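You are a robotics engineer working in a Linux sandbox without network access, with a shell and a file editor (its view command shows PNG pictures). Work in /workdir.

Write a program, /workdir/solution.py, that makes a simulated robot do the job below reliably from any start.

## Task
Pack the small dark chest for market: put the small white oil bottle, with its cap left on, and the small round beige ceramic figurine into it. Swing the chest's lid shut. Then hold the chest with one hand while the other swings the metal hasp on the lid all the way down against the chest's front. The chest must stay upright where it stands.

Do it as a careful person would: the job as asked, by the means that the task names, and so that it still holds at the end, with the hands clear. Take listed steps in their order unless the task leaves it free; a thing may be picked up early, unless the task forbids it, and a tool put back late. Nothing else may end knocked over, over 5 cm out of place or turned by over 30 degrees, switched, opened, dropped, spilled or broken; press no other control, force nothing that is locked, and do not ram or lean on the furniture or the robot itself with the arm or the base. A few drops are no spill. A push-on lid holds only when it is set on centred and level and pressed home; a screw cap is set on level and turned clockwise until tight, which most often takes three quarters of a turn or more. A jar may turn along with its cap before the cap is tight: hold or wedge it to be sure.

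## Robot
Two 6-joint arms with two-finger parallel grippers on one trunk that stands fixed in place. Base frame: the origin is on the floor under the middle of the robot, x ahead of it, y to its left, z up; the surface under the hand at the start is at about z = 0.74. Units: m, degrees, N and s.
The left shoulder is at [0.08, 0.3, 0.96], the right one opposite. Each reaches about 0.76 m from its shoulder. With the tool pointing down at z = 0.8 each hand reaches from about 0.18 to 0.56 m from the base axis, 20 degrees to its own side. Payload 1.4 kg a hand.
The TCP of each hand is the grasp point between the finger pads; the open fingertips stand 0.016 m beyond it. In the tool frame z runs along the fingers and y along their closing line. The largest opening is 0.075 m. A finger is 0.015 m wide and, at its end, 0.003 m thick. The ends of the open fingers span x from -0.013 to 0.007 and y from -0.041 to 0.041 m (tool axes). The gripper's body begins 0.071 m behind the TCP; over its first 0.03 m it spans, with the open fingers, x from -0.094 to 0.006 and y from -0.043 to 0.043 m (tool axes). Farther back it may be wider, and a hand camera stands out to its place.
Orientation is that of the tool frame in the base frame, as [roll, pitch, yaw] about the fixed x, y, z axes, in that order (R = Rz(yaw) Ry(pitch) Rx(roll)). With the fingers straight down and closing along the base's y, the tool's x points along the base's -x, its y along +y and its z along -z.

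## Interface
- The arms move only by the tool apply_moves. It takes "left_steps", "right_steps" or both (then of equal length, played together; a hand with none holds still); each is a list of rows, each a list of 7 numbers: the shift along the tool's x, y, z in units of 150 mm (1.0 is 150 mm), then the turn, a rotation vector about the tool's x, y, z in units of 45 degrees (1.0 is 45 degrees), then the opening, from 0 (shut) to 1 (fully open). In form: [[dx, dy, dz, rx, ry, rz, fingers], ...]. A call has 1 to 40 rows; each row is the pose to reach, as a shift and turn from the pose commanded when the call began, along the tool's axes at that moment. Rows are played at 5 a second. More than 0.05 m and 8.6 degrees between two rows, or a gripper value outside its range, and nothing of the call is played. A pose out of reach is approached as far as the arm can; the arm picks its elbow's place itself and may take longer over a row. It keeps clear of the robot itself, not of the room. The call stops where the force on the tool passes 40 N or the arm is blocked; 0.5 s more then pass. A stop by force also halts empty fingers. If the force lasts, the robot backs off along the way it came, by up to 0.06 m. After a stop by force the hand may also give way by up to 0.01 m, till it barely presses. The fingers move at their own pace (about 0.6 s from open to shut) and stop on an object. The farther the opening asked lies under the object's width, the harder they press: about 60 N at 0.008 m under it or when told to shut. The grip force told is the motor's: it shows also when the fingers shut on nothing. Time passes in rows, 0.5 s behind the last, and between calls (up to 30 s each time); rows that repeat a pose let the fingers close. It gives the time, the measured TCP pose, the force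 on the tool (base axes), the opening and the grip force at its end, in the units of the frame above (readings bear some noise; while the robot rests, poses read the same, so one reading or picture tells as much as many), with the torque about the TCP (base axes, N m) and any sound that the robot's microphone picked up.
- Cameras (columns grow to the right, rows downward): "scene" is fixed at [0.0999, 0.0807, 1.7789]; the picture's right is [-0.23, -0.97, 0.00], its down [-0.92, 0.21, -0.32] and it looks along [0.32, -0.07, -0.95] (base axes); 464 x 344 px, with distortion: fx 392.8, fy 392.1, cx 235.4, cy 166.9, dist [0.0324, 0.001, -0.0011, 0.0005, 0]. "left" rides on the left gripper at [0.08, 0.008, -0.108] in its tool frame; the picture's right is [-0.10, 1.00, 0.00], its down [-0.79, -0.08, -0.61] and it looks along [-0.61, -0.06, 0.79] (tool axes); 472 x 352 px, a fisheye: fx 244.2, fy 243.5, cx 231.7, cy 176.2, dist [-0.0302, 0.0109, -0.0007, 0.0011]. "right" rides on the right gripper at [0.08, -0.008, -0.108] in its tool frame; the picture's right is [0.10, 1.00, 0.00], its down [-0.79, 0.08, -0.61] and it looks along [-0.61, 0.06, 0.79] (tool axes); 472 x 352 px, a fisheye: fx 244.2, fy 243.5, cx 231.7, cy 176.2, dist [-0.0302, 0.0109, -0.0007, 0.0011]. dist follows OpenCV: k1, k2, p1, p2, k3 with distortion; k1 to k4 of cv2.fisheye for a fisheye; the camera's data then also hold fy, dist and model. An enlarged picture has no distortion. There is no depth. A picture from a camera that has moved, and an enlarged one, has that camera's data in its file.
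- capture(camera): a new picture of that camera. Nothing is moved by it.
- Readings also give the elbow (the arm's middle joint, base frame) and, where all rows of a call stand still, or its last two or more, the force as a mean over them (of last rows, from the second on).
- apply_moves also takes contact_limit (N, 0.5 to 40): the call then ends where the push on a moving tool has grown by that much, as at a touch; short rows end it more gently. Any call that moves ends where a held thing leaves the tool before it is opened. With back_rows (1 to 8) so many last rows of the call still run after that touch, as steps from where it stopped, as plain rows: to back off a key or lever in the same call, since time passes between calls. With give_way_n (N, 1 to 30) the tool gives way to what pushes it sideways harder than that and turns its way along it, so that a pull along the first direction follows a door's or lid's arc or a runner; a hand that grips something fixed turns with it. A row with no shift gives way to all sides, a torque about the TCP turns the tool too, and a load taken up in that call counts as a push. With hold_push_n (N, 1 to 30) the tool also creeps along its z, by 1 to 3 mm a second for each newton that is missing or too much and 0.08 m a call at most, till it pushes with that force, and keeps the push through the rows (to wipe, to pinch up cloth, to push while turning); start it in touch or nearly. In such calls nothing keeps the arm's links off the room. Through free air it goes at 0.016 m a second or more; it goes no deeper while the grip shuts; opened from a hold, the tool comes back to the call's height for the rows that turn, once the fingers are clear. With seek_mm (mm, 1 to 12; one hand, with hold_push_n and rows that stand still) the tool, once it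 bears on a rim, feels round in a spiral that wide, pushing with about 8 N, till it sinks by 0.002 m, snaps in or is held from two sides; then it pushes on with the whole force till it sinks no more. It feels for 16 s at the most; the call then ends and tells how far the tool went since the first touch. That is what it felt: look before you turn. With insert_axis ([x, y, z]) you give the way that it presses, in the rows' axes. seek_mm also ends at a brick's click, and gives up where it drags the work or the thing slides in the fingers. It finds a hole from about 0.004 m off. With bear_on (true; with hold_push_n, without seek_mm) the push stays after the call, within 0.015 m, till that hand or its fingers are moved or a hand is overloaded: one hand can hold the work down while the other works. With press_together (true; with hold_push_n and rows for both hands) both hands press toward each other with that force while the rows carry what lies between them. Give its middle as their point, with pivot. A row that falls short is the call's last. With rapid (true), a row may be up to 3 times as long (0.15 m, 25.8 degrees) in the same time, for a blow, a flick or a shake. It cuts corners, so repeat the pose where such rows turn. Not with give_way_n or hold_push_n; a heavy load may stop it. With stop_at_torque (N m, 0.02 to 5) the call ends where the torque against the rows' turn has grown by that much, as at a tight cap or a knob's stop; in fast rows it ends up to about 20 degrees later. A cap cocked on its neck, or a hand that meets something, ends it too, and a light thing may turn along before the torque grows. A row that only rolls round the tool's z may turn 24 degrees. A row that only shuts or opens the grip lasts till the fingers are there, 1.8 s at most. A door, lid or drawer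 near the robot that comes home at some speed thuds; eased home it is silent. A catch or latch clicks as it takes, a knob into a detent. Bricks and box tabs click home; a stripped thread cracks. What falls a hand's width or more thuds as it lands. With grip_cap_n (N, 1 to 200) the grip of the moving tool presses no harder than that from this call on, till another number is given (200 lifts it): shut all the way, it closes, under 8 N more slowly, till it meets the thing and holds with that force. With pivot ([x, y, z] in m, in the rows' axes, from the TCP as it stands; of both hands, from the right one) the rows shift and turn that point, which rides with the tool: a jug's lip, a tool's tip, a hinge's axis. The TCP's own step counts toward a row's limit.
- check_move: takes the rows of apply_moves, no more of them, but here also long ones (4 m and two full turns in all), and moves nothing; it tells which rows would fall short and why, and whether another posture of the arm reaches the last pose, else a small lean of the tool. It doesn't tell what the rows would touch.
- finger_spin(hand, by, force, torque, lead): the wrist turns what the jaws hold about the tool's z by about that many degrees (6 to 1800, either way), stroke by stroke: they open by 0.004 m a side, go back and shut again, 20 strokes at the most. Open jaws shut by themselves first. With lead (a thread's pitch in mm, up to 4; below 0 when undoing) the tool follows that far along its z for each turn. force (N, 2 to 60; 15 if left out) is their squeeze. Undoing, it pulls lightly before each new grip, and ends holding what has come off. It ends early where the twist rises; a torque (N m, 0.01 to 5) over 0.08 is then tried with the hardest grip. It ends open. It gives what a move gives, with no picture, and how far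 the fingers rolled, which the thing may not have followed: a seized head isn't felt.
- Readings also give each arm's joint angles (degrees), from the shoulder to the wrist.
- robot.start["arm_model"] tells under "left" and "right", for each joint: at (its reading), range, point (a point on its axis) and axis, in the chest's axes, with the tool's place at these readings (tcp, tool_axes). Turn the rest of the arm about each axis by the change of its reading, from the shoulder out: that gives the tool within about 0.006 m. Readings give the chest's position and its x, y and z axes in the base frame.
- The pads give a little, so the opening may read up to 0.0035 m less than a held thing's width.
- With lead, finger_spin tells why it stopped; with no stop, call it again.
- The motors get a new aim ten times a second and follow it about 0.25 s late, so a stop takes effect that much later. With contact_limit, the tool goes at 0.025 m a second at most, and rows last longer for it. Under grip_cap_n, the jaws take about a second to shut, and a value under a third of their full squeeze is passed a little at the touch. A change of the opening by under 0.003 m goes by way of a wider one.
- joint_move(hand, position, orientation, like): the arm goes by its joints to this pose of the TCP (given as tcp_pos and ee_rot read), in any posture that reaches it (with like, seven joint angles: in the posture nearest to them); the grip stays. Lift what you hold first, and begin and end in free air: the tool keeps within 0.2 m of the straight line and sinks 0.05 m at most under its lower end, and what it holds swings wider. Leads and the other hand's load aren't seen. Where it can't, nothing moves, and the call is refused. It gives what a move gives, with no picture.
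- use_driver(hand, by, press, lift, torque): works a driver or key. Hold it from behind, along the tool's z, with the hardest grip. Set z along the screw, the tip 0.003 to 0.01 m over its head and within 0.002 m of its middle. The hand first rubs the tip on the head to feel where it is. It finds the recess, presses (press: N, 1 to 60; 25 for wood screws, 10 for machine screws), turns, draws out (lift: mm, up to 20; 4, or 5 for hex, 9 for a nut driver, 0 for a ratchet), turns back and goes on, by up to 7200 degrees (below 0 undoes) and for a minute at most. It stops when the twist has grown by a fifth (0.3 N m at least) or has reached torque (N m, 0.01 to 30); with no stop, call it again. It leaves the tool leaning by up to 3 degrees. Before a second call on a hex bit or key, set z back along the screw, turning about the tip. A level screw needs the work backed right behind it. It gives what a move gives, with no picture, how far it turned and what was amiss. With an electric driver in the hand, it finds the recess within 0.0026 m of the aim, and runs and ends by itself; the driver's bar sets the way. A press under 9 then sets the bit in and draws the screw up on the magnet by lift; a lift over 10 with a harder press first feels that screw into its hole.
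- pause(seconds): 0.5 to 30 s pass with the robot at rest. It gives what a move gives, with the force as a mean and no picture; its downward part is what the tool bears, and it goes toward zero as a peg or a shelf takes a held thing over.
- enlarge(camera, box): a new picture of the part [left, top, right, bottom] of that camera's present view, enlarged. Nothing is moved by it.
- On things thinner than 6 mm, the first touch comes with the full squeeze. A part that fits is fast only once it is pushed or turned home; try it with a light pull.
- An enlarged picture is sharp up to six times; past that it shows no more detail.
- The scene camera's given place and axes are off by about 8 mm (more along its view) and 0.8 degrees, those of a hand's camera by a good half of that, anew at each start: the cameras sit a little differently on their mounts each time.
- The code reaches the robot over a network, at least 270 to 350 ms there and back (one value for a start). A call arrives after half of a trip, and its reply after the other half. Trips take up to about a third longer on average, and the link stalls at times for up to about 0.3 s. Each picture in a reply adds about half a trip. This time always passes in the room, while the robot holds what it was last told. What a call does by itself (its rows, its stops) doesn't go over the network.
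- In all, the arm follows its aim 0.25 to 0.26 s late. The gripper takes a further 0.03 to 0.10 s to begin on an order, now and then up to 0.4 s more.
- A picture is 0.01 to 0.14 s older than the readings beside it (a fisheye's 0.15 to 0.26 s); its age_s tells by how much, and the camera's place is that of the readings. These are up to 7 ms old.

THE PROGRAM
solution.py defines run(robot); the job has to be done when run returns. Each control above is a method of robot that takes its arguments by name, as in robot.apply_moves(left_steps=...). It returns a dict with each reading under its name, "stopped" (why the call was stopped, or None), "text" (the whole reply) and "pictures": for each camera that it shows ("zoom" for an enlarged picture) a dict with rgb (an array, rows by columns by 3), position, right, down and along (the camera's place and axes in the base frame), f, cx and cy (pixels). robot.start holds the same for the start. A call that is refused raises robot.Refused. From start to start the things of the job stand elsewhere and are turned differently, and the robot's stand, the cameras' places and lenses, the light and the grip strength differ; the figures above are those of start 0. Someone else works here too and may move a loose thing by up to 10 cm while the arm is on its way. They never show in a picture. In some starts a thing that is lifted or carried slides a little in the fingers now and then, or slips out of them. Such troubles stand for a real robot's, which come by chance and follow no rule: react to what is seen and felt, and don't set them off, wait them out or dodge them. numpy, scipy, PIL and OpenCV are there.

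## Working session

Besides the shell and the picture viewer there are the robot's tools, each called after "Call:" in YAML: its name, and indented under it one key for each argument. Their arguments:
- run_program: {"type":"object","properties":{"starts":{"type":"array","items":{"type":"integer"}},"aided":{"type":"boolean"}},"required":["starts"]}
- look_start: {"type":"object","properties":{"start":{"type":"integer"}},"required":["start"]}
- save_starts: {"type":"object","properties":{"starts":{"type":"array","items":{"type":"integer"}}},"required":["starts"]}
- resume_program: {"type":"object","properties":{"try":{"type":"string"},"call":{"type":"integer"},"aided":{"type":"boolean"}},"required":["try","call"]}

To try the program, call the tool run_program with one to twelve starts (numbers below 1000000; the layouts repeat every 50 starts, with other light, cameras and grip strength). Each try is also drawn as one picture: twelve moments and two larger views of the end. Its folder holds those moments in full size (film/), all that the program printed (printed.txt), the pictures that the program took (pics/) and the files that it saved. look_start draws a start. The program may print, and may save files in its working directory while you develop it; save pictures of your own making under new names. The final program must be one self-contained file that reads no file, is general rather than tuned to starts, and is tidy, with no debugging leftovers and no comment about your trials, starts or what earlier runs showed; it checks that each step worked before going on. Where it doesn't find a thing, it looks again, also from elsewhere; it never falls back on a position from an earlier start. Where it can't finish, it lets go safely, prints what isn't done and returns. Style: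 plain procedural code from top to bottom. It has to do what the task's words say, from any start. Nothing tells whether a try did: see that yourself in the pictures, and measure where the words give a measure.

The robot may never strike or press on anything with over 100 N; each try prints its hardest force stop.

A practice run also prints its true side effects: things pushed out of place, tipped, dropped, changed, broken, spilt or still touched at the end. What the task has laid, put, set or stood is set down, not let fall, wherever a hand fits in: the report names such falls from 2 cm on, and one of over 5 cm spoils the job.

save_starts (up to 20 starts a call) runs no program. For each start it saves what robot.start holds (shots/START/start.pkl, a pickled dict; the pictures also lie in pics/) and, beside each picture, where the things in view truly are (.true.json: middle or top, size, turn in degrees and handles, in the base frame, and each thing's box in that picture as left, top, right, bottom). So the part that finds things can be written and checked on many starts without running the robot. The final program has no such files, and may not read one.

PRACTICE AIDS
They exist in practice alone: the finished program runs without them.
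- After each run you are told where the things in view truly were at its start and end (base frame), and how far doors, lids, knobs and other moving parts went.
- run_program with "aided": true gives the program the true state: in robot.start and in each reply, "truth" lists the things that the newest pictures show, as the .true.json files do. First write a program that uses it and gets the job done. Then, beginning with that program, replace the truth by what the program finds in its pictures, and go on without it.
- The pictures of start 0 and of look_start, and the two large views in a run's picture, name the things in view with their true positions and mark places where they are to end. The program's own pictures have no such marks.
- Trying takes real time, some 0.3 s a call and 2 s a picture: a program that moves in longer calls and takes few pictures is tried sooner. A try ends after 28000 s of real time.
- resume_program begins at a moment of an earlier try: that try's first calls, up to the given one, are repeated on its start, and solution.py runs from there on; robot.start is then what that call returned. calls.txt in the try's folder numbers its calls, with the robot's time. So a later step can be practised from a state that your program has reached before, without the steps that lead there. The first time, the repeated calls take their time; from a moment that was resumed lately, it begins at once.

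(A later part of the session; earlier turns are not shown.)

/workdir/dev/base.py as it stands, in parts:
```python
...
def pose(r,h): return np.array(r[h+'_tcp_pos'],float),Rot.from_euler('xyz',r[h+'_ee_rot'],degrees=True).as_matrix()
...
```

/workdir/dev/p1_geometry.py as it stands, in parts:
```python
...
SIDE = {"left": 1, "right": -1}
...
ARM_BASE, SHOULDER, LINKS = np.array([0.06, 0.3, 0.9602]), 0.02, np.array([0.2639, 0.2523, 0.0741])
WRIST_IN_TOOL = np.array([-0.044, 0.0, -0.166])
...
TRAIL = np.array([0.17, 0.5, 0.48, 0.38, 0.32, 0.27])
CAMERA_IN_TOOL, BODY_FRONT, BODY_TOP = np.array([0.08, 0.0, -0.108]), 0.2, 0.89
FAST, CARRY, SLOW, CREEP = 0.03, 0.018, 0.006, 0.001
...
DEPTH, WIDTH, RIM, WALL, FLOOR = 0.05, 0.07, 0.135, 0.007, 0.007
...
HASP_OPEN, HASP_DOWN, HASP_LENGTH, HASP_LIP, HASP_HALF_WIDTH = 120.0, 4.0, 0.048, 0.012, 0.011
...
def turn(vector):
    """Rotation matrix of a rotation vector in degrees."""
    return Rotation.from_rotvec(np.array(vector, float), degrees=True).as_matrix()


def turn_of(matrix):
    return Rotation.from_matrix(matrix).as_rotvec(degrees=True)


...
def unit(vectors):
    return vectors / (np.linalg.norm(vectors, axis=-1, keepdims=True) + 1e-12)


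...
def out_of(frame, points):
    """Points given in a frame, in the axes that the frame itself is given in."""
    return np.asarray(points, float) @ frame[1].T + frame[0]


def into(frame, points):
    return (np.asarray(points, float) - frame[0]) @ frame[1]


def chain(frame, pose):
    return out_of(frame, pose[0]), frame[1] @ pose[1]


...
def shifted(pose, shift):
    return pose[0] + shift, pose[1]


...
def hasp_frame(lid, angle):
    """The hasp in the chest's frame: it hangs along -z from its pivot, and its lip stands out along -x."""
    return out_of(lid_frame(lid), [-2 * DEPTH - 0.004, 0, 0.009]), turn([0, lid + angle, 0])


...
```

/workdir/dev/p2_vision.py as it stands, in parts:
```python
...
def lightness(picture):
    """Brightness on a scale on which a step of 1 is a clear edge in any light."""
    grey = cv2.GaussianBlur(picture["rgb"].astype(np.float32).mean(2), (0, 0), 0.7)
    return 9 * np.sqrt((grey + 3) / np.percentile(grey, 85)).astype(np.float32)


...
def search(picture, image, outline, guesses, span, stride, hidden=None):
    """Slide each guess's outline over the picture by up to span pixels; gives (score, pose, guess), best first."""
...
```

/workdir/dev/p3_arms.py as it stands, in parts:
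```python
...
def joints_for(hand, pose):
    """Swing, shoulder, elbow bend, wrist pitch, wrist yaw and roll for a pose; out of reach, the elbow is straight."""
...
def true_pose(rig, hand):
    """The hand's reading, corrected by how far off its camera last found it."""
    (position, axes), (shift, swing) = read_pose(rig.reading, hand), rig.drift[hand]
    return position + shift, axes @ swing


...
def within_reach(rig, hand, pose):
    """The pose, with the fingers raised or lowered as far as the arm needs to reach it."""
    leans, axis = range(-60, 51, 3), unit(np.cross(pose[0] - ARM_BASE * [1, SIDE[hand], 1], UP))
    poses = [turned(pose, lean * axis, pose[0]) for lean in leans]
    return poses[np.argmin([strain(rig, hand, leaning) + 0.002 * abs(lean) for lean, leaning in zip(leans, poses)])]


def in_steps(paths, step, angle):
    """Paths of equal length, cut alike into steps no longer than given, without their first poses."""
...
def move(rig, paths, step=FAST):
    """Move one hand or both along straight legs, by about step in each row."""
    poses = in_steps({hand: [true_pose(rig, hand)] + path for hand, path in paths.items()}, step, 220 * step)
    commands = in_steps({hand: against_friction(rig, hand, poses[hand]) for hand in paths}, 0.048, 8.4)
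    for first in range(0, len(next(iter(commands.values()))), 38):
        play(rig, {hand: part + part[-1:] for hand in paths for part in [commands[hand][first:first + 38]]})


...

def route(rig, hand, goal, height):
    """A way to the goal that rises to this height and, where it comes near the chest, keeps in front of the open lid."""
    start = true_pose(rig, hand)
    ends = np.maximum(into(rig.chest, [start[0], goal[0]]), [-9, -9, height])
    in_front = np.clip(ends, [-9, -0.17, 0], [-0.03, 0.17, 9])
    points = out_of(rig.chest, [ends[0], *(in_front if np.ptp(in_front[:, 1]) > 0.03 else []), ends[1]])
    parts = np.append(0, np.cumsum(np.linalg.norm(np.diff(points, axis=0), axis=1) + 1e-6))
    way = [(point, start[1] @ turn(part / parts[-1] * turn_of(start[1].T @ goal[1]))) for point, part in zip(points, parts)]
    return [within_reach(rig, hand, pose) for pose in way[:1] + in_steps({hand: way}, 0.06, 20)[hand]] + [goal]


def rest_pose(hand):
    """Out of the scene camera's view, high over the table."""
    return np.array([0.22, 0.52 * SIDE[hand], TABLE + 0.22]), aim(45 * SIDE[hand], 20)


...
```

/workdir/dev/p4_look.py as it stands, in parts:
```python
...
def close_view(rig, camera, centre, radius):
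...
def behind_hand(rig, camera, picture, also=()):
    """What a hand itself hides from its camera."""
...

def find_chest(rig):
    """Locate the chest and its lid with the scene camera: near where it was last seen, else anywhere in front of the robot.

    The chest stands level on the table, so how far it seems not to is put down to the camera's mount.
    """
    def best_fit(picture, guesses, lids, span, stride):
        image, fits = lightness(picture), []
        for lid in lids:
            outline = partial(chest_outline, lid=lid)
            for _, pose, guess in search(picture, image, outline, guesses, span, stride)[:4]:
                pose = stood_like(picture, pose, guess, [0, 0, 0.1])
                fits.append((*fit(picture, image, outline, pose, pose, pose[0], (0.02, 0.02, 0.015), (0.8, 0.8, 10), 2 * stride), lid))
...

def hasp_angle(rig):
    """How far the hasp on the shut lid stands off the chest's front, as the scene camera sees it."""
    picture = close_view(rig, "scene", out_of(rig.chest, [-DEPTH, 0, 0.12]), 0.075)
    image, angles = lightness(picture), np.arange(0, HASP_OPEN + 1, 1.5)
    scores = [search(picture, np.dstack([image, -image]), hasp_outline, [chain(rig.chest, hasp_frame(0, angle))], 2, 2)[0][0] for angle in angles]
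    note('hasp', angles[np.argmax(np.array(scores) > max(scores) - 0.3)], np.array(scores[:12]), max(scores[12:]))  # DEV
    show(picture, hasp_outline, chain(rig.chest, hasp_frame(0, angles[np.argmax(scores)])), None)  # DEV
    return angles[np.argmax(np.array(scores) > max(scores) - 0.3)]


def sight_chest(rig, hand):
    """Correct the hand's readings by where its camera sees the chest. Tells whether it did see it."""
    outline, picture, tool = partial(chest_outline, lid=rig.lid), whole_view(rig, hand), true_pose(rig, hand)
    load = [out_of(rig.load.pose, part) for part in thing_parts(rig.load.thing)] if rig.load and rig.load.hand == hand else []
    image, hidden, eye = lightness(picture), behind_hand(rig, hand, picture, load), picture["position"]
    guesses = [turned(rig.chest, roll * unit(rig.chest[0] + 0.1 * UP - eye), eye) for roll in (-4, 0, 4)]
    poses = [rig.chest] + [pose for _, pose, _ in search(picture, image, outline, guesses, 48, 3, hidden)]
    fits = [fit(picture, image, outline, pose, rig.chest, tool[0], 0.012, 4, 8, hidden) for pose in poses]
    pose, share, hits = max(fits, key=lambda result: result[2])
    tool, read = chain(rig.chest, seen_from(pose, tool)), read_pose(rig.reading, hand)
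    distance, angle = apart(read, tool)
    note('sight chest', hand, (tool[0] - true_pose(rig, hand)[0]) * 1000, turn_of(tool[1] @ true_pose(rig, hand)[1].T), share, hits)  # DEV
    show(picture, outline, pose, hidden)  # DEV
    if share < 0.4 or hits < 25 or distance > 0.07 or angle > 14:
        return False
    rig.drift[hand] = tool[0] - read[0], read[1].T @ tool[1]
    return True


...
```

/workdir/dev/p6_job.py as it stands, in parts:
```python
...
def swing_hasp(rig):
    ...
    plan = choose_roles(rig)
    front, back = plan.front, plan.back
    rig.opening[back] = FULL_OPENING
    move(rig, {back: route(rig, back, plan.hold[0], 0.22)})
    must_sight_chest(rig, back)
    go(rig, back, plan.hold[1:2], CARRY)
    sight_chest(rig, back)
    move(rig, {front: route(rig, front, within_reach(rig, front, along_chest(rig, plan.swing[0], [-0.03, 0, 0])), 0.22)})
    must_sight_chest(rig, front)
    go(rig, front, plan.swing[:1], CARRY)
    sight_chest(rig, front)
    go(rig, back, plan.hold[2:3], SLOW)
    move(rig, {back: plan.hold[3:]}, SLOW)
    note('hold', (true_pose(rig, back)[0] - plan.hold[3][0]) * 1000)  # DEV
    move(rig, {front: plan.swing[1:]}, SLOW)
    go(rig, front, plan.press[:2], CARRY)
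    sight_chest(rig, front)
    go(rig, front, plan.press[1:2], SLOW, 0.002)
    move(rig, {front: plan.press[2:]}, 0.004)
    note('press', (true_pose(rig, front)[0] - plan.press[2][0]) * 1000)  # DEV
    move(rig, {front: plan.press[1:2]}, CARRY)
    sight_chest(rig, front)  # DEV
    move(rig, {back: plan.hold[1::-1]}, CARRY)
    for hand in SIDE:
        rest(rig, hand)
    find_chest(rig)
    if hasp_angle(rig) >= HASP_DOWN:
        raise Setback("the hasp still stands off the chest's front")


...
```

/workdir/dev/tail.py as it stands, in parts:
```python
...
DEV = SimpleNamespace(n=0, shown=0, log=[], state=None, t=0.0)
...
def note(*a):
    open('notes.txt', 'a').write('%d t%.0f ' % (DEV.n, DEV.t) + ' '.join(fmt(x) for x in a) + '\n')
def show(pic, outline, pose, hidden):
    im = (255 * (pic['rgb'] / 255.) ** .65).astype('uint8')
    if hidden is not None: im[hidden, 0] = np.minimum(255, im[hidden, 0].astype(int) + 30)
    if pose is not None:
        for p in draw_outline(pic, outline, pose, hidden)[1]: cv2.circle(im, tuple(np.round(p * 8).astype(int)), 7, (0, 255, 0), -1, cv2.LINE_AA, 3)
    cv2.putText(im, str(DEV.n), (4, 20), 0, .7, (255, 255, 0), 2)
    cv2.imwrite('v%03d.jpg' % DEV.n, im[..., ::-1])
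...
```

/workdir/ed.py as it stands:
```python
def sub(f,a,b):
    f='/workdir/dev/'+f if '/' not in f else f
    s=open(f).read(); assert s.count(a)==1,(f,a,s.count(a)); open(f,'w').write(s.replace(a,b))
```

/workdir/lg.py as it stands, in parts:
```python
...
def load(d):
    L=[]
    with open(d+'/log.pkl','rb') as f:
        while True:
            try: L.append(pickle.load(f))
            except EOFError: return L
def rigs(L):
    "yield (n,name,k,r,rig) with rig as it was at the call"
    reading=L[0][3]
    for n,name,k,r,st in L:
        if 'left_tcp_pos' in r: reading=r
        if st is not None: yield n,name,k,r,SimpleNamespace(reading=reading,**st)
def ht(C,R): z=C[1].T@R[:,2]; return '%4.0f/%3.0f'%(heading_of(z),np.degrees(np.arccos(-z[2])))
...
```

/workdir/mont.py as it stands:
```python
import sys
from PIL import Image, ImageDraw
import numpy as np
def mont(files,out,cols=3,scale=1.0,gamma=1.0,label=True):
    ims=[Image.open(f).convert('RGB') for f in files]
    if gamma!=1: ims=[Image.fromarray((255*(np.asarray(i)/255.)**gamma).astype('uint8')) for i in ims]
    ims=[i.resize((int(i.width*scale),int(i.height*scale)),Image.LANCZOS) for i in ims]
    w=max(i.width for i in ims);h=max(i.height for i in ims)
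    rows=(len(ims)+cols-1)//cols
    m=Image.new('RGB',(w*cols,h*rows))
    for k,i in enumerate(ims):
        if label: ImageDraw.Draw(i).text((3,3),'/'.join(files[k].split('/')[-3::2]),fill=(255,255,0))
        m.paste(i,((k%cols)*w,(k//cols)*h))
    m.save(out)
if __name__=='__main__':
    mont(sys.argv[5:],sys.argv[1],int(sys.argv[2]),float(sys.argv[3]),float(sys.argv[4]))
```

Call:
run_program:
  starts: [2,6,7,8,9,10]
  aided: true

```text
start 2: the program ran to its end; ended at 385 s after 140 calls; force stops 0; side effects: none; picture: runs/017_start2/film.png
truly, at the start (base frame, m): cream hen figurine middle [0.466, 0.138, 0.777], turned 156.0 degrees; small dark chest middle [0.405, -0.05, 0.807], turned -90.0 degrees; small oil bottle middle [0.371, -0.22, 0.781], turned -90.0 degrees; chest lid middle [0.489, -0.05, 0.922], turned to 100.0 degrees (shut 0.0, open 100.0); chest hasp middle [0.511, -0.05, 1.0], turned to 120.0 degrees (shut 0.0, open 120.0); lid middle [0.371, -0.22, 0.818], turned -90.0 degrees; marker pen middle [0.569, -0.32, 0.749], turned -82.0 degrees; wire bow middle [0.648, 0.25, 0.75], turned -90.0 degrees; front end fondant slice middle [0.41, 0.685, 0.784], turned -90.0 degrees; second fondant slice middle [0.45, 0.685, 0.784], turned -90.0 degrees; third fondant slice middle [0.49, 0.685, 0.784], turned -90.0 degrees; rear end fondant slice middle [0.53, 0.685, 0.784], turned -90.0 degrees; green plastic board middle [0.49, 0.685, 0.746], turned -90.0 degrees
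truly, at the end (base frame, m): cream hen figurine middle [0.418, -0.033, 0.784], turned -118.0 degrees; small dark chest middle [0.405, -0.051, 0.807], turned -90.0 degrees; chest lid middle [0.411, -0.051, 0.896], turned to -0.0 degrees (shut 0.0, open 100.0); chest hasp middle [0.33, -0.051, 0.903], turned to 120.0 degrees (shut 0.0, open 120.0); front end fondant slice middle [0.41, 0.685, 0.784], turned -90.0 degrees; green plastic board middle [0.49, 0.685, 0.746], turned -90.0 degrees; kitchen scale middle [0.44, -0.785, 0.749], turned -90.0 degrees; marker pen middle [0.569, -0.32, 0.749], turned -82.0 degrees
truly, parts that move: chest lid turns from 0 (shut) to 100 (open) degrees: 100 at the start, -0 to 100 on the way, -0 at the end; chest hasp turns from 0 (shut) to 120 (open) degrees: 120 at the start, 120 to 120 on the way, 120 at the end; kitchen scale tare button slides from 0 (shut) to 2 (open) mm: -0 at the start, -0 to -0 on the way, -0 at the end; opened carton front flap turns from 0 (shut) to 150 (open) degrees: -0 at the start, -0 to -0 on the way, -0 at the end; opened carton left flap turns from 0 (shut) to 150 (open) degrees: -0 at the start, -0 to -0 on the way, -0 at the end
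packing the figurine: the figurine is no longer where it was seen
swinging the hasp down: a move ended early: the left hand does not reach that far
swinging the hasp down: a move ended early: the left hand does not reach that far
swinging the hasp down: a move ended early: the left hand does not reach that far
swinging the hasp down: a move ended early: the left hand does not reach that far
swinging the hasp down: a move ended early: the left hand does not reach that far
swinging the hasp down: a move ended early: the left hand does not reach that far
swinging the hasp down: a move ended early: the left hand does not reach that far
Not done: swinging the hasp down

start 6: the program ran to its end; ended at 366 s after 138 calls; force stops 0; side effects: none; picture: runs/017_start6/film.png
truly, at the start (base frame, m): cream hen figurine middle [0.628, 0.117, 0.777], turned -89.0 degrees; small dark chest middle [0.431, 0.038, 0.807], turned -132.0 degrees; small oil bottle middle [0.384, -0.086, 0.781], turned -135.0 degrees; chest lid middle [0.493, -0.019, 0.922], turned to 100.0 degrees (shut 0.0, open 100.0); chest hasp middle [0.509, -0.034, 1.0], turned to 120.0 degrees (shut 0.0, open 120.0); marker pen middle [0.453, -0.296, 0.749], turned -127.0 degrees; lid middle [0.384, -0.086, 0.818], turned -135.0 degrees; opened carton front flap middle [0.569, -0.545, 0.985], turned to -0.0 degrees (shut 0.0, open 150.0); opened carton left flap middle [0.636, -0.521, 0.989], turned to -0.0 degrees (shut 0.0, open 150.0); opened fondant carton middle [0.643, -0.612, 0.863], turned -132.0 degrees; top wax paper sheet middle [0.227, -0.641, 0.741]; opened carton right flap middle [0.6, -0.66, 0.989], turned to -0.0 degrees (shut 0.0, open 150.0)
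truly, at the end (base frame, m): small dark chest middle [0.431, 0.04, 0.807], turned -132.0 degrees; chest lid middle [0.435, 0.036, 0.896], turned to -0.0 degrees (shut 0.0, open 100.0); chest hasp middle [0.394, 0.074, 0.854], turned to -0.0 degrees (shut 0.0, open 120.0); top wax paper sheet middle [0.227, -0.641, 0.741]; middle wax paper sheet middle [0.225, -0.642, 0.741]; bottom wax paper sheet middle [0.223, -0.643, 0.74]; kitchen scale middle [-0.067, -0.548, 0.749], turned -135.0 degrees; yellow-ended wooden block middle [0.21, -0.807, 0.797], turned -180.0 degrees; opened carton front flap middle [0.569, -0.545, 0.985], turned to -0.0 degrees (shut 0.0, open 150.0); plain wooden block middle [0.202, -0.82, 0.759], turned 178.0 degrees; marker pen middle [0.453, -0.296, 0.749], turned -127.0 degrees; opened carton right flap middle [0.6, -0.66, 0.989], turned to -0.0 degrees (shut 0.0, open 150.0); opened carton left flap middle [0.636, -0.521, 0.989], turned to -0.0 degrees (shut 0.0, open 150.0)
truly, parts that move: chest lid turns from 0 (shut) to 100 (open) degrees: 100 at the start, -0 to 100 on the way, -0 at the end; chest hasp turns from 0 (shut) to 120 (open) degrees: 120 at the start, -0 to 120 on the way, -0 at the end; opened carton front flap turns from 0 (shut) to 150 (open) degrees: -0 at the start, -0 to -0 on the way, -0 at the end; opened carton left flap turns from 0 (shut) to 150 (open) degrees: -0 at the start, -0 to -0 on the way, -0 at the end; opened carton right flap turns from 0 (shut) to 150 (open) degrees: -0 at the start, -0 to -0 on the way, -0 at the end
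Done.

start 7: the program ran to its end; ended at 295 s after 113 calls; force stops 0; side effects: none; picture: runs/017_start7/film.png
truly, at the start (base frame, m): cream hen figurine middle [0.448, 0.166, 0.777], turned -45.0 degrees; small dark chest middle [0.442, -0.05, 0.807], turned -90.0 degrees; small oil bottle middle [0.408, -0.22, 0.781], turned -90.0 degrees; chest lid middle [0.526, -0.05, 0.922], turned to 100.0 degrees (shut 0.0, open 100.0); chest hasp middle [0.548, -0.05, 1.0], turned to 120.0 degrees (shut 0.0, open 120.0); lid middle [0.408, -0.22, 0.818], turned -90.0 degrees; marker pen middle [0.606, -0.32, 0.749], turned -82.0 degrees; wire bow middle [0.698, 0.25, 0.75], turned -90.0 degrees; front end fondant slice middle [0.46, 0.685, 0.784], turned -90.0 degrees; second fondant slice middle [0.5, 0.685, 0.784], turned -90.0 degrees; third fondant slice middle [0.54, 0.685, 0.784], turned -90.0 degrees; green plastic board middle [0.54, 0.685, 0.746], turned -90.0 degrees; rear end fondant slice middle [0.58, 0.685, 0.784], turned -90.0 degrees
truly, at the end (base frame, m): small dark chest middle [0.443, -0.048, 0.807], turned -90.0 degrees; chest lid middle [0.449, -0.048, 0.896], turned to -0.0 degrees (shut 0.0, open 100.0); chest hasp middle [0.367, -0.048, 0.903], turned to 120.0 degrees (shut 0.0, open 120.0); front end fondant slice middle [0.46, 0.685, 0.784], turned -90.0 degrees; second fondant slice middle [0.5, 0.685, 0.784], turned -90.0 degrees; third fondant slice middle [0.54, 0.685, 0.784], turned -90.0 degrees; green plastic board middle [0.54, 0.685, 0.746], turned -90.0 degrees; rear end fondant slice middle [0.58, 0.685, 0.784], turned -90.0 degrees; kitchen scale tare button middle [0.414, -0.84, 0.759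], slid to -0.0 (shut 0.0, open 0.002); kitchen scale middle [0.49, -0.785, 0.749], turned -90.0 degrees
truly, parts that move: chest lid turns from 0 (shut) to 100 (open) degrees: 100 at the start, -0 to 100 on the way, -0 at the end; chest hasp turns from 0 (shut) to 120 (open) degrees: 120 at the start, 120 to 120 on the way, 120 at the end; opened carton front flap turns from 0 (shut) to 150 (open) degrees: -0 at the start, -0 to -0 on the way, -0 at the end; opened carton left flap turns from 0 (shut) to 150 (open) degrees: -0 at the start, -0 to -0 on the way, -0 at the end; kitchen scale tare button slides from 0 (shut) to 2 (open) mm: -0 at the start, -0 to -0 on the way, -0 at the end
Done.

start 8: the program ran to its end; ended at 139 s after 41 calls; force stops 0; side effects: none; picture: runs/017_start8/film.png
truly, at the start (base frame, m): cream hen figurine middle [0.372, 0.395, 0.777], turned -140.0 degrees; small dark chest middle [0.404, 0.137, 0.807], turned -97.0 degrees; small oil bottle middle [0.382, -0.019, 0.781], turned -90.0 degrees; chest lid middle [0.488, 0.127, 0.922], turned to 100.0 degrees (shut 0.0, open 100.0); chest hasp middle [0.509, 0.124, 1.0], turned to 120.0 degrees (shut 0.0, open 120.0); wire bow middle [0.598, 0.35, 0.75], turned -90.0 degrees; lid middle [0.382, -0.019, 0.818], turned -90.0 degrees; marker pen middle [0.58, -0.119, 0.749], turned -82.0 degrees; top wax paper sheet middle [0.664, -0.543, 0.741]; middle wax paper sheet middle [0.663, -0.545, 0.741]; bottom wax paper sheet middle [0.662, -0.547, 0.74]; kitchen scale middle [0.39, -0.685, 0.749], turned -90.0 degrees
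truly, at the end (base frame, m): cream hen figurine middle [0.372, 0.395, 0.777], turned -140.0 degrees; small dark chest middle [0.404, 0.137, 0.807], turned -97.0 degrees; small oil bottle middle [0.382, -0.019, 0.781], turned -90.0 degrees; chest lid middle [0.488, 0.127, 0.922], turned to 100.0 degrees (shut 0.0, open 100.0); chest hasp middle [0.509, 0.124, 1.0], turned to 120.0 degrees (shut 0.0, open 120.0); kitchen scale middle [0.39, -0.685, 0.749], turned -90.0 degrees; front end fondant slice middle [0.36, 0.785, 0.784], turned -90.0 degrees; second fondant slice middle [0.4, 0.785, 0.784], turned -90.0 degrees; third fondant slice middle [0.44, 0.785, 0.784], turned -90.0 degrees; green plastic board middle [0.44, 0.785, 0.746], turned -90.0 degrees; rear end fondant slice middle [0.48, 0.785, 0.784], turned -90.0 degrees; wire bow middle [0.598, 0.35, 0.75], turned -90.0 degrees
truly, parts that move: chest lid turns from 0 (shut) to 100 (open) degrees: 100 at the start, 100 to 100 on the way, 100 at the end; chest hasp turns from 0 (shut) to 120 (open) degrees: 120 at the start, 120 to 120 on the way, 120 at the end
packing the bottle: a move ended early: the left hand does not reach that far
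packing the bottle: a move ended early: the left hand does not reach that far
packing the bottle: a move ended early: the left hand does not reach that far
packing the bottle: a move ended early: the left hand does not reach that far
packing the bottle: a move ended early: the left hand does not reach that far
packing the bottle: a move ended early: the left hand does not reach that far
packing the bottle: a move ended early: the left hand does not reach that far
Not done: packing the bottle, packing the figurine, shutting the lid, swinging the hasp down

start 9: the program ran to its end; ended at 423 s after 162 calls; force stops 0; side effects: none; picture: runs/017_start9/film.png
truly, at the start (base frame, m): cream hen figurine middle [0.456, 0.239, 0.777], turned -89.0 degrees; small dark chest middle [0.473, 0.006, 0.807], turned -101.0 degrees; small oil bottle middle [0.463, -0.12, 0.781], turned -90.0 degrees; chest lid middle [0.556, -0.01, 0.922], turned to 100.0 degrees (shut 0.0, open 100.0); chest hasp middle [0.577, -0.015, 1.0], turned to 120.0 degrees (shut 0.0, open 120.0); lid middle [0.463, -0.12, 0.818], turned -90.0 degrees; wire bow middle [0.598, 0.35, 0.75], turned -90.0 degrees; marker pen middle [0.661, -0.22, 0.749], turned -82.0 degrees; top wax paper sheet middle [0.664, -0.543, 0.741]; middle wax paper sheet middle [0.663, -0.545, 0.741]; bottom wax paper sheet middle [0.662, -0.547, 0.74]; kitchen scale middle [0.39, -0.685, 0.749], turned -90.0 degrees
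truly, at the end (base frame, m): cream hen figurine middle [0.488, 0.017, 0.784], turned -90.0 degrees; small dark chest middle [0.473, 0.006, 0.807], turned -101.0 degrees; small oil bottle middle [0.474, -0.028, 0.788], turned -63.0 degrees; chest lid middle [0.556, -0.011, 0.922], turned to 100.0 degrees (shut 0.0, open 100.0); chest hasp middle [0.577, -0.015, 1.0], turned to 120.0 degrees (shut 0.0, open 120.0); kitchen scale middle [0.39, -0.685, 0.749], turned -90.0 degrees; kitchen scale tare button middle [0.314, -0.74, 0.759], slid to -0.0 (shut 0.0, open 0.002); green plastic board middle [0.44, 0.785, 0.746], turned -90.0 degrees; wire bow middle [0.598, 0.35, 0.75], turned -90.0 degrees
truly, parts that move: chest lid turns from 0 (shut) to 100 (open) degrees: 100 at the start, 100 to 100 on the way, 100 at the end; chest hasp turns from 0 (shut) to 120 (open) degrees: 120 at the start, 120 to 120 on the way, 120 at the end; opened carton front flap turns from 0 (shut) to 150 (open) degrees: -0 at the start, -0 to -0 on the way, -0 at the end; opened carton left flap turns from 0 (shut) to 150 (open) degrees: -0 at the start, -0 to -0 on the way, -0 at the end; opened carton right flap turns from 0 (shut) to 150 (open) degrees: -0 at the start, -0 to -0 on the way, -0 at the end; kitchen scale tare button slides from 0 (shut) to 2 (open) mm: -0 at the start, -0 to -0 on the way, -0 at the end
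shutting the lid: a move ended early: the left hand does not reach that far
shutting the lid: a move ended early: the left hand does not reach that far
shutting the lid: a move ended early: the left hand does not reach that far
shutting the lid: a move ended early: the left hand does not reach that far
shutting the lid: a move ended early: the left hand does not reach that far
shutting the lid: a move ended early: the left hand does not reach that far
shutting the lid: a move ended early: the left hand does not reach that far
Not done: shutting the lid, swinging the hasp down

start 10: the program ran to its end; ended at 126 s after 38 calls; force stops 0; side effects: none; picture: runs/017_start10/film.png
truly, at the start (base frame, m): cream hen figurine middle [0.394, 0.194, 0.777], turned -7.0 degrees; small dark chest middle [0.505, 0.045, 0.807], turned -78.0 degrees; small oil bottle middle [0.482, -0.083, 0.781], turned -90.0 degrees; chest lid middle [0.588, 0.062, 0.922], turned to 100.0 degrees (shut 0.0, open 100.0); chest hasp middle [0.609, 0.066, 1.0], turned to 120.0 degrees (shut 0.0, open 120.0); lid middle [0.482, -0.083, 0.818], turned -90.0 degrees; wire bow middle [0.698, 0.25, 0.75], turned -90.0 degrees; marker pen middle [0.68, -0.183, 0.749], turned -82.0 degrees; front end fondant slice middle [0.46, 0.685, 0.784], turned -90.0 degrees; second fondant slice middle [0.5, 0.685, 0.784], turned -90.0 degrees; third fondant slice middle [0.54, 0.685, 0.784], turned -90.0 degrees; green plastic board middle [0.54, 0.685, 0.746], turned -90.0 degrees; rear end fondant slice middle [0.58, 0.685, 0.784], turned -90.0 degrees
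truly, at the end (base frame, m): cream hen figurine middle [0.394, 0.194, 0.777], turned -7.0 degrees; small dark chest middle [0.505, 0.045, 0.807], turned -78.0 degrees; small oil bottle middle [0.482, -0.083, 0.781], turned -90.0 degrees; chest lid middle [0.588, 0.062, 0.922], turned to 100.0 degrees (shut 0.0, open 100.0); chest hasp middle [0.609, 0.066, 1.0], turned to 120.0 degrees (shut 0.0, open 120.0); front end fondant slice middle [0.46, 0.685, 0.784], turned -90.0 degrees; second fondant slice middle [0.5, 0.685, 0.784], turned -90.0 degrees; third fondant slice middle [0.54, 0.685, 0.784], turned -90.0 degrees; green plastic board middle [0.54, 0.685, 0.746], turned -90.0 degrees; kitchen scale middle [0.49, -0.785, 0.749], turned -90.0 degrees; rear end fondant slice middle [0.58, 0.685, 0.784], turned -90.0 degrees
truly, parts that move: chest lid turns from 0 (shut) to 100 (open) degrees: 100 at the start, 100 to 100 on the way, 100 at the end; chest hasp turns from 0 (shut) to 120 (open) degrees: 120 at the start, 120 to 120 on the way, 120 at the end
packing the bottle: a move ended early: the right hand does not reach that far
packing the bottle: a move ended early: the right hand does not reach that far
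packing the bottle: a move ended early: the right hand does not reach that far
packing the bottle: a move ended early: the right hand does not reach that far
packing the bottle: a move ended early: the right hand does not reach that far
packing the bottle: a move ended early: the right hand does not reach that far
packing the bottle: a move ended early: the right hand does not reach that far
Not done: packing the bottle, packing the figurine, shutting the lid, swinging the hasp down
```

```bash
cd /workdir; for s in 2 8 9 10; do grep -m2 -B1 SOUND runs/017_start$s/notes.txt | cut -c1-230; done; grep hasp runs/017_start[27]/notes.txt | grep -v '!!!' | cut -c1-150 | head -8; cat > rows.py <<'E'
from lg import *
L=load(sys.argv[1])
for n,name,k,r,rig in rigs(L):
    if n==int(sys.argv[2]):
        for h in SIDE:
            for i,row in enumerate(k.get(h+'_steps',[])):
                Q=chain(rig.command[h],(np.array(row[:3])*.15,turn(np.array(row[3:6])*45)))
                if int(sys.argv[3])<=i+1<=int(sys.argv[4]): print(i+1,(Q[0]*1000).round(), ht((0,np.eye(3)),Q[1]),'cam',(out_of(Q,CAMERA_IN_TOOL)*1000).round(), joints_for(h,Q).round(), 'wr',(out_of(Q,WRIST_IN_TOOL)*1000).round())
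E
```

```text
107 t298       TRUTH chest [411.0 -50.0 740.0] yaw 0.0 tilt 0 bottle [-1.0 -31.0 48.0] tilt 0 fig [6.0 18.0 44.0] tilt 0 lid 7.5
108 t306 SOUND heard: thud
--
114 t320 roles right {'push': 0.0, 'hold': 0.001, 'lower': 0.044, 'swing': 0.016, 'press': 0.022}
115 t328 SOUND left hand out of reach, approached as far as the arm can: row 9 (row 9: the arm would meet the robot's body; short by 0.012 m and 2.0 degrees)
9 t22 plan grip bottle left 0.00725 [-44.2 33.5 85.6 35.9 0.0 -0.0] -44.2 25
10 t36 SOUND left hand out of reach, approached as far as the arm can: row 9 (row 9: the arm would meet the robot's body; short by 0.01 m and 2.0 degrees)
--
14 t39 plan grip bottle left 0.00725 [-44.2 33.5 85.6 35.9 0.0 -0.0] -44.2 25
15 t53 SOUND left hand out of reach, approached as far as the arm can: row 9 (row 9: the arm would meet the robot's body; short by 0.014 m and 2.0 degrees)
97 t242 go right [1.736 -0.203 1.092] 0.435 0
98 t246 SOUND left hand out of reach, approached as far as the arm can: row 9 (row 9: the arm would meet the robot's body; short by 0.022 m and 3.0 degrees)
--
107 t271 go right [1.2 0.7 2.7] 0.596 0
108 t274 SOUND left hand out of reach, approached as far as the arm can: row 8 (row 8: the arm would meet the robot's body; short by 0.011 m and 1.0 degrees)
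6 t4 plan grip bottle right 0.0171 [19.1 35.3 89.4 24.8 34.9 -44.2] 73.1 45
7 t27 SOUND right hand out of reach, approached as far as the arm can: row 9 (row 9: the arm would meet the robot's body; short by 0.027 m and 5.0 degrees)
--
11 t30 plan grip bottle right 0.0171 [19.1 35.4 89.2 24.9 34.9 -44.2] 73.1 45
12 t44 SOUND right hand out of reach, approached as far as the arm can: row 8 (row 8: the arm would meet the robot's body; short by 0.024 m and 5.0 degrees)
runs/017_start2/notes.txt:0 t0       TRUTH chest [411.0 -50.0 740.0] yaw 0.0 tilt 0 bottle [-40.0 -170.0 41.0] tilt 0 fig [55.0 188.0 37.0] tilt 0 lid
runs/017_start2/notes.txt:112 t320 ===== swinging the hasp down
runs/017_start2/notes.txt:114 t320 hasp 31.5 [5.0 4.7 4.2 4.4 4.5 4.4 4.3 4.3 4.4 4.4 4.4 4.3] 6.65
runs/017_start2/notes.txt:118 t331 hasp 31.5 [5.1 4.6 4.2 4.3 4.5 4.4 4.4 4.3 4.4 4.4 4.4 4.3] 6.61
runs/017_start2/notes.txt:122 t340 hasp 31.5 [4.9 4.5 4.2 4.4 4.5 4.4 4.4 4.3 4.4 4.4 4.4 4.3] 6.68
runs/017_start2/notes.txt:126 t349 hasp 31.5 [4.9 4.6 4.1 4.3 4.4 4.4 4.3 4.3 4.4 4.4 4.3 4.3] 6.65
runs/017_start2/notes.txt:130 t358 hasp 31.5 [5.0 4.6 4.1 4.4 4.4 4.4 4.3 4.3 4.4 4.4 4.4 4.3] 6.67
runs/017_start2/notes.txt:134 t367 hasp 31.5 [4.9 4.6 4.2 4.4 4.5 4.4 4.3 4.3 4.4 4.4 4.3 4.3] 6.63
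```

```bash
cd /workdir; python3 rows.py runs/017_start2 115 1 20; python3 rows.py runs/017_start8 10 5 12;  python3 rows.py runs/017_start9 98 5 12; python3 rows.py runs/017_start10 7 5 13; grep -a "hasp " runs/017_start[67]/notes.txt | grep -v TRUTH | cut -c1-150; python3 mont.py /tmp/m.png 2 1 1 runs/017_start2/v114.jpg runs/017_start7/v113.jpg runs/016_start5/v108.jpg runs/016_start5/v131.jpg
```

```text
1 [212. 533. 974.]   34/ 19 cam [ 125.  464. 1049.] [59. -6. 98. 71. -8. 18.] wr [ 198.  530. 1145.]
2 [212. 497. 972.]   20/ 20 cam [ 118.  437. 1047.] [ 57. -11. 103.  72. -12.  18.] wr [ 191.  503. 1142.]
3 [212. 467. 972.]   10/ 22 cam [ 112.  416. 1045.] [ 56. -16. 106.  74. -15.  19.] wr [ 184.  482. 1141.]
4 [211. 438. 972.]    1/ 24 cam [ 106.  394. 1044.] [ 53. -20. 110.  76. -19.  19.] wr [ 179.  460. 1139.]
5 [211. 408. 972.]   -7/ 26 cam [ 102.  372. 1041.] [ 51. -25. 113.  77. -22.  18.] wr [ 174.  440. 1136.]
6 [210. 378. 972.]  -14/ 28 cam [  97.  351. 1039.] [ 47. -29. 116.  79. -25.  16.] wr [ 169.  419. 1133.]
7 [210. 349. 972.]  -20/ 31 cam [  93.  330. 1035.] [ 43. -34. 119.  80. -27.  14.] wr [ 165.  398. 1130.]
8 [208. 321. 971.]  -26/ 30 cam [  92.  310. 1038.] [ 35. -37. 120.  80. -26.   8.] wr [ 170.  377. 1128.]
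9 [211. 293. 971.]  -32/ 31 cam [  95.  290. 1038.] [ 26. -39. 122.  79. -26.   0.] wr [ 176.  356. 1127.]
10 [211. 263. 971.]  -36/ 30 cam [  97.  265. 1042.] [ 13. -40. 122.  77. -22. -10.] wr [ 183.  328. 1128.]
11 [213. 234. 973.]  -41/ 28 cam [ 102.  241. 1048.] [ -0. -38. 121.  75. -18. -20.] wr [ 195.  299. 1131.]
12 [213. 204. 972.]  -43/ 28 cam [ 101.  216. 1047.] [-13. -38. 121.  72. -13. -29.] wr [ 196.  268. 1130.]
13 [213. 173. 974.]  -44/ 28 cam [ 102.  190. 1047.] [-24. -35. 120.  68.  -9. -37.] wr [ 198.  238. 1132.]
14 [210. 145. 972.]  -46/ 33 cam [  95.  172. 1036.] [-32. -37. 123.  62.  -8. -42.] wr [ 188.  218. 1125.]
15 [210. 115. 968.]  -49/ 37 cam [  94.  150. 1026.] [-40. -36. 125.  54.  -5. -45.] wr [ 185.  196. 1117.]
16 [223. 110. 972.]  -51/ 44 cam [ 104.  154. 1017.] [-36. -38. 129.  46. -10. -42.] wr [ 190.  206. 1110.]
17 [236. 104. 972.]  -52/ 50 cam [ 116.  155. 1005.] [-32. -38. 133.  38. -15. -40.] wr [ 197.  213. 1100.]
18 [250.  99. 968.]  -54/ 55 cam [130. 155. 991.] [-29. -37. 136.  28. -20. -39.] wr [ 208.  218. 1085.]
19 [263.  94. 968.]  -55/ 61 cam [144. 154. 978.] [-26. -35. 140.  17. -25. -38.] wr [ 217.  223. 1071.]
20 [294.  82. 974.]  -58/ 65 cam [177. 149. 976.] [-23. -25. 137.   8. -31. -36.] wr [ 249.  218. 1069.]
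5 [206. 424. 959.]   29/ 20 cam [ 109.  367. 1033.] [ 42. -27. 116.  71.  -5.  10.] wr [ 191.  418. 1130.]
6 [202. 404. 959.]   27/ 20 cam [ 102.  352. 1032.] [ 38. -31. 118.  73.  -4.   9.] wr [ 187.  397. 1130.]
7 [199. 382. 959.]   23/ 21 cam [  96.  336. 1032.] [ 32. -35. 120.  75.  -3.   7.] wr [ 183.  376. 1130.]
8 [196. 360. 959.]   20/ 19 cam [  92.  320. 1034.] [ 25. -37. 120.  77.  -2.   3.] wr [ 183.  356. 1130.]
9 [193. 338. 959.]   16/ 18 cam [  89.  305. 1037.] [ 16. -38. 121.  80.  -0.  -1.] wr [ 184.  337. 1130.]
10 [208. 314. 958.]   11/ 21 cam [  98.  289. 1031.] [  5. -39. 121.  77.   2.  -8.] wr [ 191.  312. 1129.]
11 [220. 289. 954.]    7/ 21 cam [ 108.  272. 1025.] [ -5. -36. 122.  74.   4. -13.] wr [ 201.  288. 1125.]
12 [236. 263. 957.]    3/ 23 cam [ 121.  254. 1026.] [-13. -33. 119.  71.   6. -17.] wr [ 213.  264. 1128.]
5 [205. 430. 958.]    6/ 19 cam [ 115.  371. 1039.] [ 52. -21. 113.  74. -14.   7.] wr [ 181.  454. 1126.]
6 [200. 405. 957.]   -2/ 20 cam [ 108.  351. 1039.] [ 51. -25. 116.  77. -16.   6.] wr [ 173.  437. 1124.]
7 [196. 380. 957.]   -9/ 22 cam [ 101.  332. 1040.] [ 49. -29. 118.  79. -18.   4.] wr [ 166.  421. 1122.]
8 [191. 356. 957.]  -16/ 23 cam [  94.  313. 1040.] [ 46. -33. 121.  81. -21.   2.] wr [ 159.  404. 1119.]
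9 [186. 331. 957.]  -21/ 25 cam [  87.  293. 1040.] [ 44. -37. 123.  83. -23.  -1.] wr [ 152.  387. 1116.]
10 [180. 308. 957.]  -29/ 21 cam [  89.  273. 1048.] [ 33. -38. 123.  85. -18. -10.] wr [ 161.  366. 1117.]
11 [177. 284. 957.]  -40/ 18 cam [  92.  252. 1057.] [ 23. -38. 123.  87. -16. -20.] wr [ 171.  346. 1117.]
12 [173. 261. 959.]  -37/ 14 cam [  92.  224. 1060.] [  7. -40. 122.  87. -10. -35.] wr [ 174.  314. 1123.]
5 [ 194. -406.  957.]  -16/ 23 cam [  88. -361. 1026.] [-45. -34. 120.  73.  11. -17.] wr [ 168. -407. 1127.]
6 [ 187. -380.  957.]   -8/ 20 cam [  82. -345. 1033.] [-39. -35. 120.  78.  10. -15.] wr [ 170. -389. 1128.]
7 [ 182. -353.  957.]    4/ 17 cam [  78. -330. 1039.] [-32. -36. 120.  82.  10. -12.] wr [ 174. -370. 1128.]
8 [ 176. -326.  957.]    7/ 15 cam [  73. -311. 1043.] [-20. -38. 121.  84.   7.  -6.] wr [ 176. -342. 1128.]
9 [ 170. -300.  957.]   11/ 13 cam [  70. -292. 1046.] [ -6. -39. 121.  86.   4.   3.] wr [ 177. -313. 1128.]
10 [ 165. -273.  957.]    4/ 13 cam [  63. -270. 1045.] [ 11. -41. 121.  87.  -2.  14.] wr [ 171. -278. 1129.]
11 [ 163. -245.  960.]   -3/ 13 cam [  61. -247. 1047.] [ 28. -38. 120.  87.  -7.  26.] wr [ 168. -241. 1132.]
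12 [ 160. -215.  960.]    3/ 17 cam [  52. -227. 1039.] [ 43. -37. 120.  84. -11.  35.] wr [ 152. -213. 1132.]
13 [ 154. -187.  960.]    8/ 21 cam [  43. -209. 1033.] [ 56. -35. 119.  82. -16.  42.] wr [ 136. -186. 1131.]
runs/017_start6/notes.txt:113 t299 ===== swinging the hasp down
runs/017_start6/notes.txt:115 t299 hasp 116 [3.5 3.2 3.2 4.0 4.0 4.9 4.7 4.8 3.4 3.3 4.1 5.2] 7.53
runs/017_start6/notes.txt:138 t364 hasp 0 [7.5 7.5 6.5 6.8 7.1 7.2 6.7 4.4 4.1 3.9 3.7 3.5] 3.18
runs/017_start7/notes.txt:111 t291 ===== swinging the hasp down
runs/017_start7/notes.txt:113 t291 hasp 0 [7.6 7.5 7.5 5.4 4.6 4.7 4.6 4.4 4.2 5.1 6.6 6.5] 7.5
```

View /tmp/m.png

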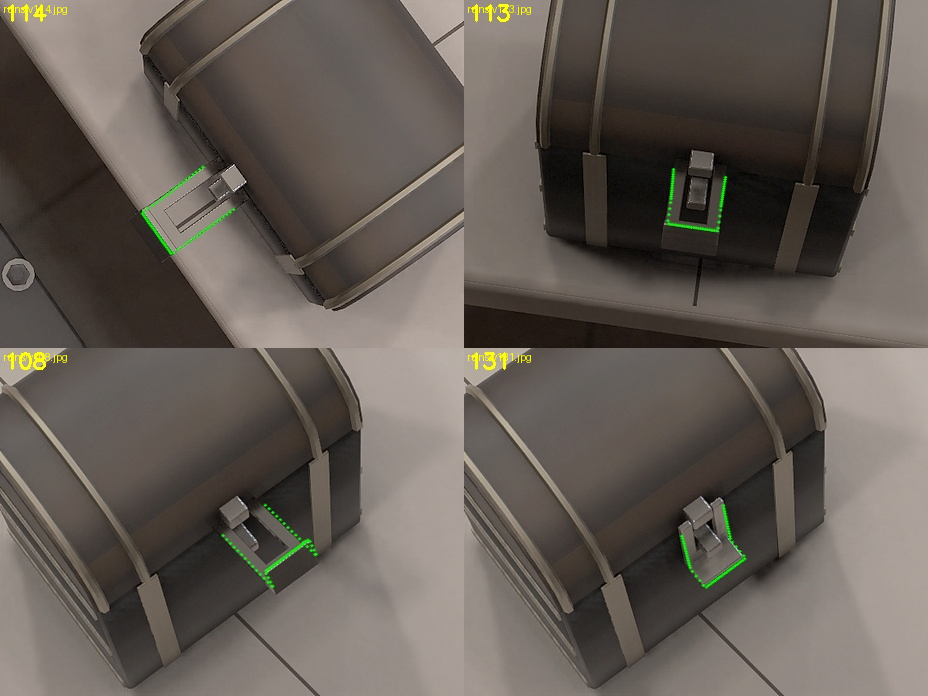

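```bash
cd /workdir; python3 - <<'E'
from ed import sub
s=open('/workdir/dev/p3_arms.py').read()
a=s.index('def route'); b=s.index('def rest_pose')
s=s[:a]+'''def off_shoulder(hand, pose):
    """The pose, moved outwards where it comes too near the arm's own shoulder."""
    away = (pose[0] - ARM_BASE * [1, SIDE[hand], 1]) * [1, 1, 0]
    return shifted(pose, unit(away) * max(SHOULDER_ROOM - np.linalg.norm(away), 0))


def route(rig, hand, goal, height):
    """A way to the goal that rises to this height and, where it comes near the chest, keeps in front of the open lid."""
    start = true_pose(rig, hand)
    ends = np.maximum(into(rig.chest, [start[0], goal[0]]), [-9, -9, height])
    in_front = np.clip(ends, [-9, -0.17, 0], [-0.03, 0.17, 9])
    needed = (ends[:, 0] > -0.03) & (np.ptp(in_front[:, 1]) > 0.03)
    points = out_of(rig.chest, [ends[0], *in_front[needed], ends[1]])
    parts = np.append(0, np.cumsum(np.linalg.norm(np.diff(points, axis=0), axis=1) + 1e-6))
    way = [(point, start[1] @ turn(part / parts[-1] * turn_of(start[1].T @ goal[1]))) for point, part in zip(points, parts)]
    return [within_reach(rig, hand, off_shoulder(hand, pose)) for pose in way[:1] + in_steps({hand: way}, 0.06, 20)[hand]] + [goal]


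'''+s[b:]
open('/workdir/dev/p3_arms.py','w').write(s)
sub('p1_geometry.py','CAMERA_IN_TOOL, BODY_FRONT, BODY_TOP = np.array([0.08, 0.0, -0.108]), 0.2, 0.89','CAMERA_IN_TOOL, BODY_FRONT, BODY_TOP, SHOULDER_ROOM = np.array([0.08, 0.0, -0.108]), 0.2, 0.89, 0.23')
s=open('/workdir/dev/p4_look.py').read()
a=s.index('def hasp_angle'); b=s.index('def sight_chest')
s=s[:a]+'''def hasp_looks_down(rig, camera):
    """Whether no other angle of the hasp on the shut lid fits this camera's picture better than flat against the front."""
    picture = close_view(rig, camera, out_of(rig.chest, [-DEPTH - 0.01, 0, 0.125]), 0.06)
    image, hidden, angles = lightness(picture), behind_hand(rig, camera, picture), np.arange(0, HASP_OPEN + 1, 1.5)
    span = 2 if camera == "scene" else 6
    found = [search(picture, np.dstack([image, -image]), hasp_outline, [chain(rig.chest, hasp_frame(0, angle))], span, 2, hidden) for angle in angles]
    scores = np.array([best[0][0] if best else 0.0 for best in found])
    note('hasp', camera, angles[np.argmax(scores)], np.array(scores[:12]), max(scores[12:]))  # DEV
    show(picture, hasp_outline, found[np.argmax(scores)][0][1], hidden)  # DEV
    return scores[angles < HASP_DOWN].max() > scores.max() - 0.3


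'''+s[b:]
open('/workdir/dev/p4_look.py','w').write(s)
sub('p6_job.py','''    find_chest(rig)
    if hasp_angle(rig) < HASP_DOWN:
        return
''','''    find_chest(rig)
''')
sub('p6_job.py','''    sight_chest(rig, front)  # DEV
    move(rig, {back: plan.hold[1::-1]}, CARRY)''','''    sight_chest(rig, front)
    hasp_looks_down(rig, front)
    move(rig, {back: plan.hold[1::-1]}, CARRY)''')
sub('p6_job.py','    if hasp_angle(rig) >= HASP_DOWN:','    if not hasp_looks_down(rig, "scene"):')
E
sed -i 's/|hasp \[0-9.\]+ \\\[|/|hasp [a-z]+ [0-9.]+ \\[|set down|/' sm.sh; cat sm.sh | cut -c1-260; python3 build.py
```

```text
#!/bin/bash
# short summary of runs: sm.sh PREFIX [extra regex]
for d in $(ls -d /workdir/runs/$1_start* | sort -V); do echo "## $(basename $d) $(tail -1 $d/printed.txt)"; grep -E "!!!!!|SOUND|STOP|release|hasp [a-z]+ [0-9.]+ \[|set down| hold | press ${2:+|$2}" $d/notes.txt | cut -c1-150 | sed 's/ tilt 0//g'; grep 'TRUTH.
1242 lines
```

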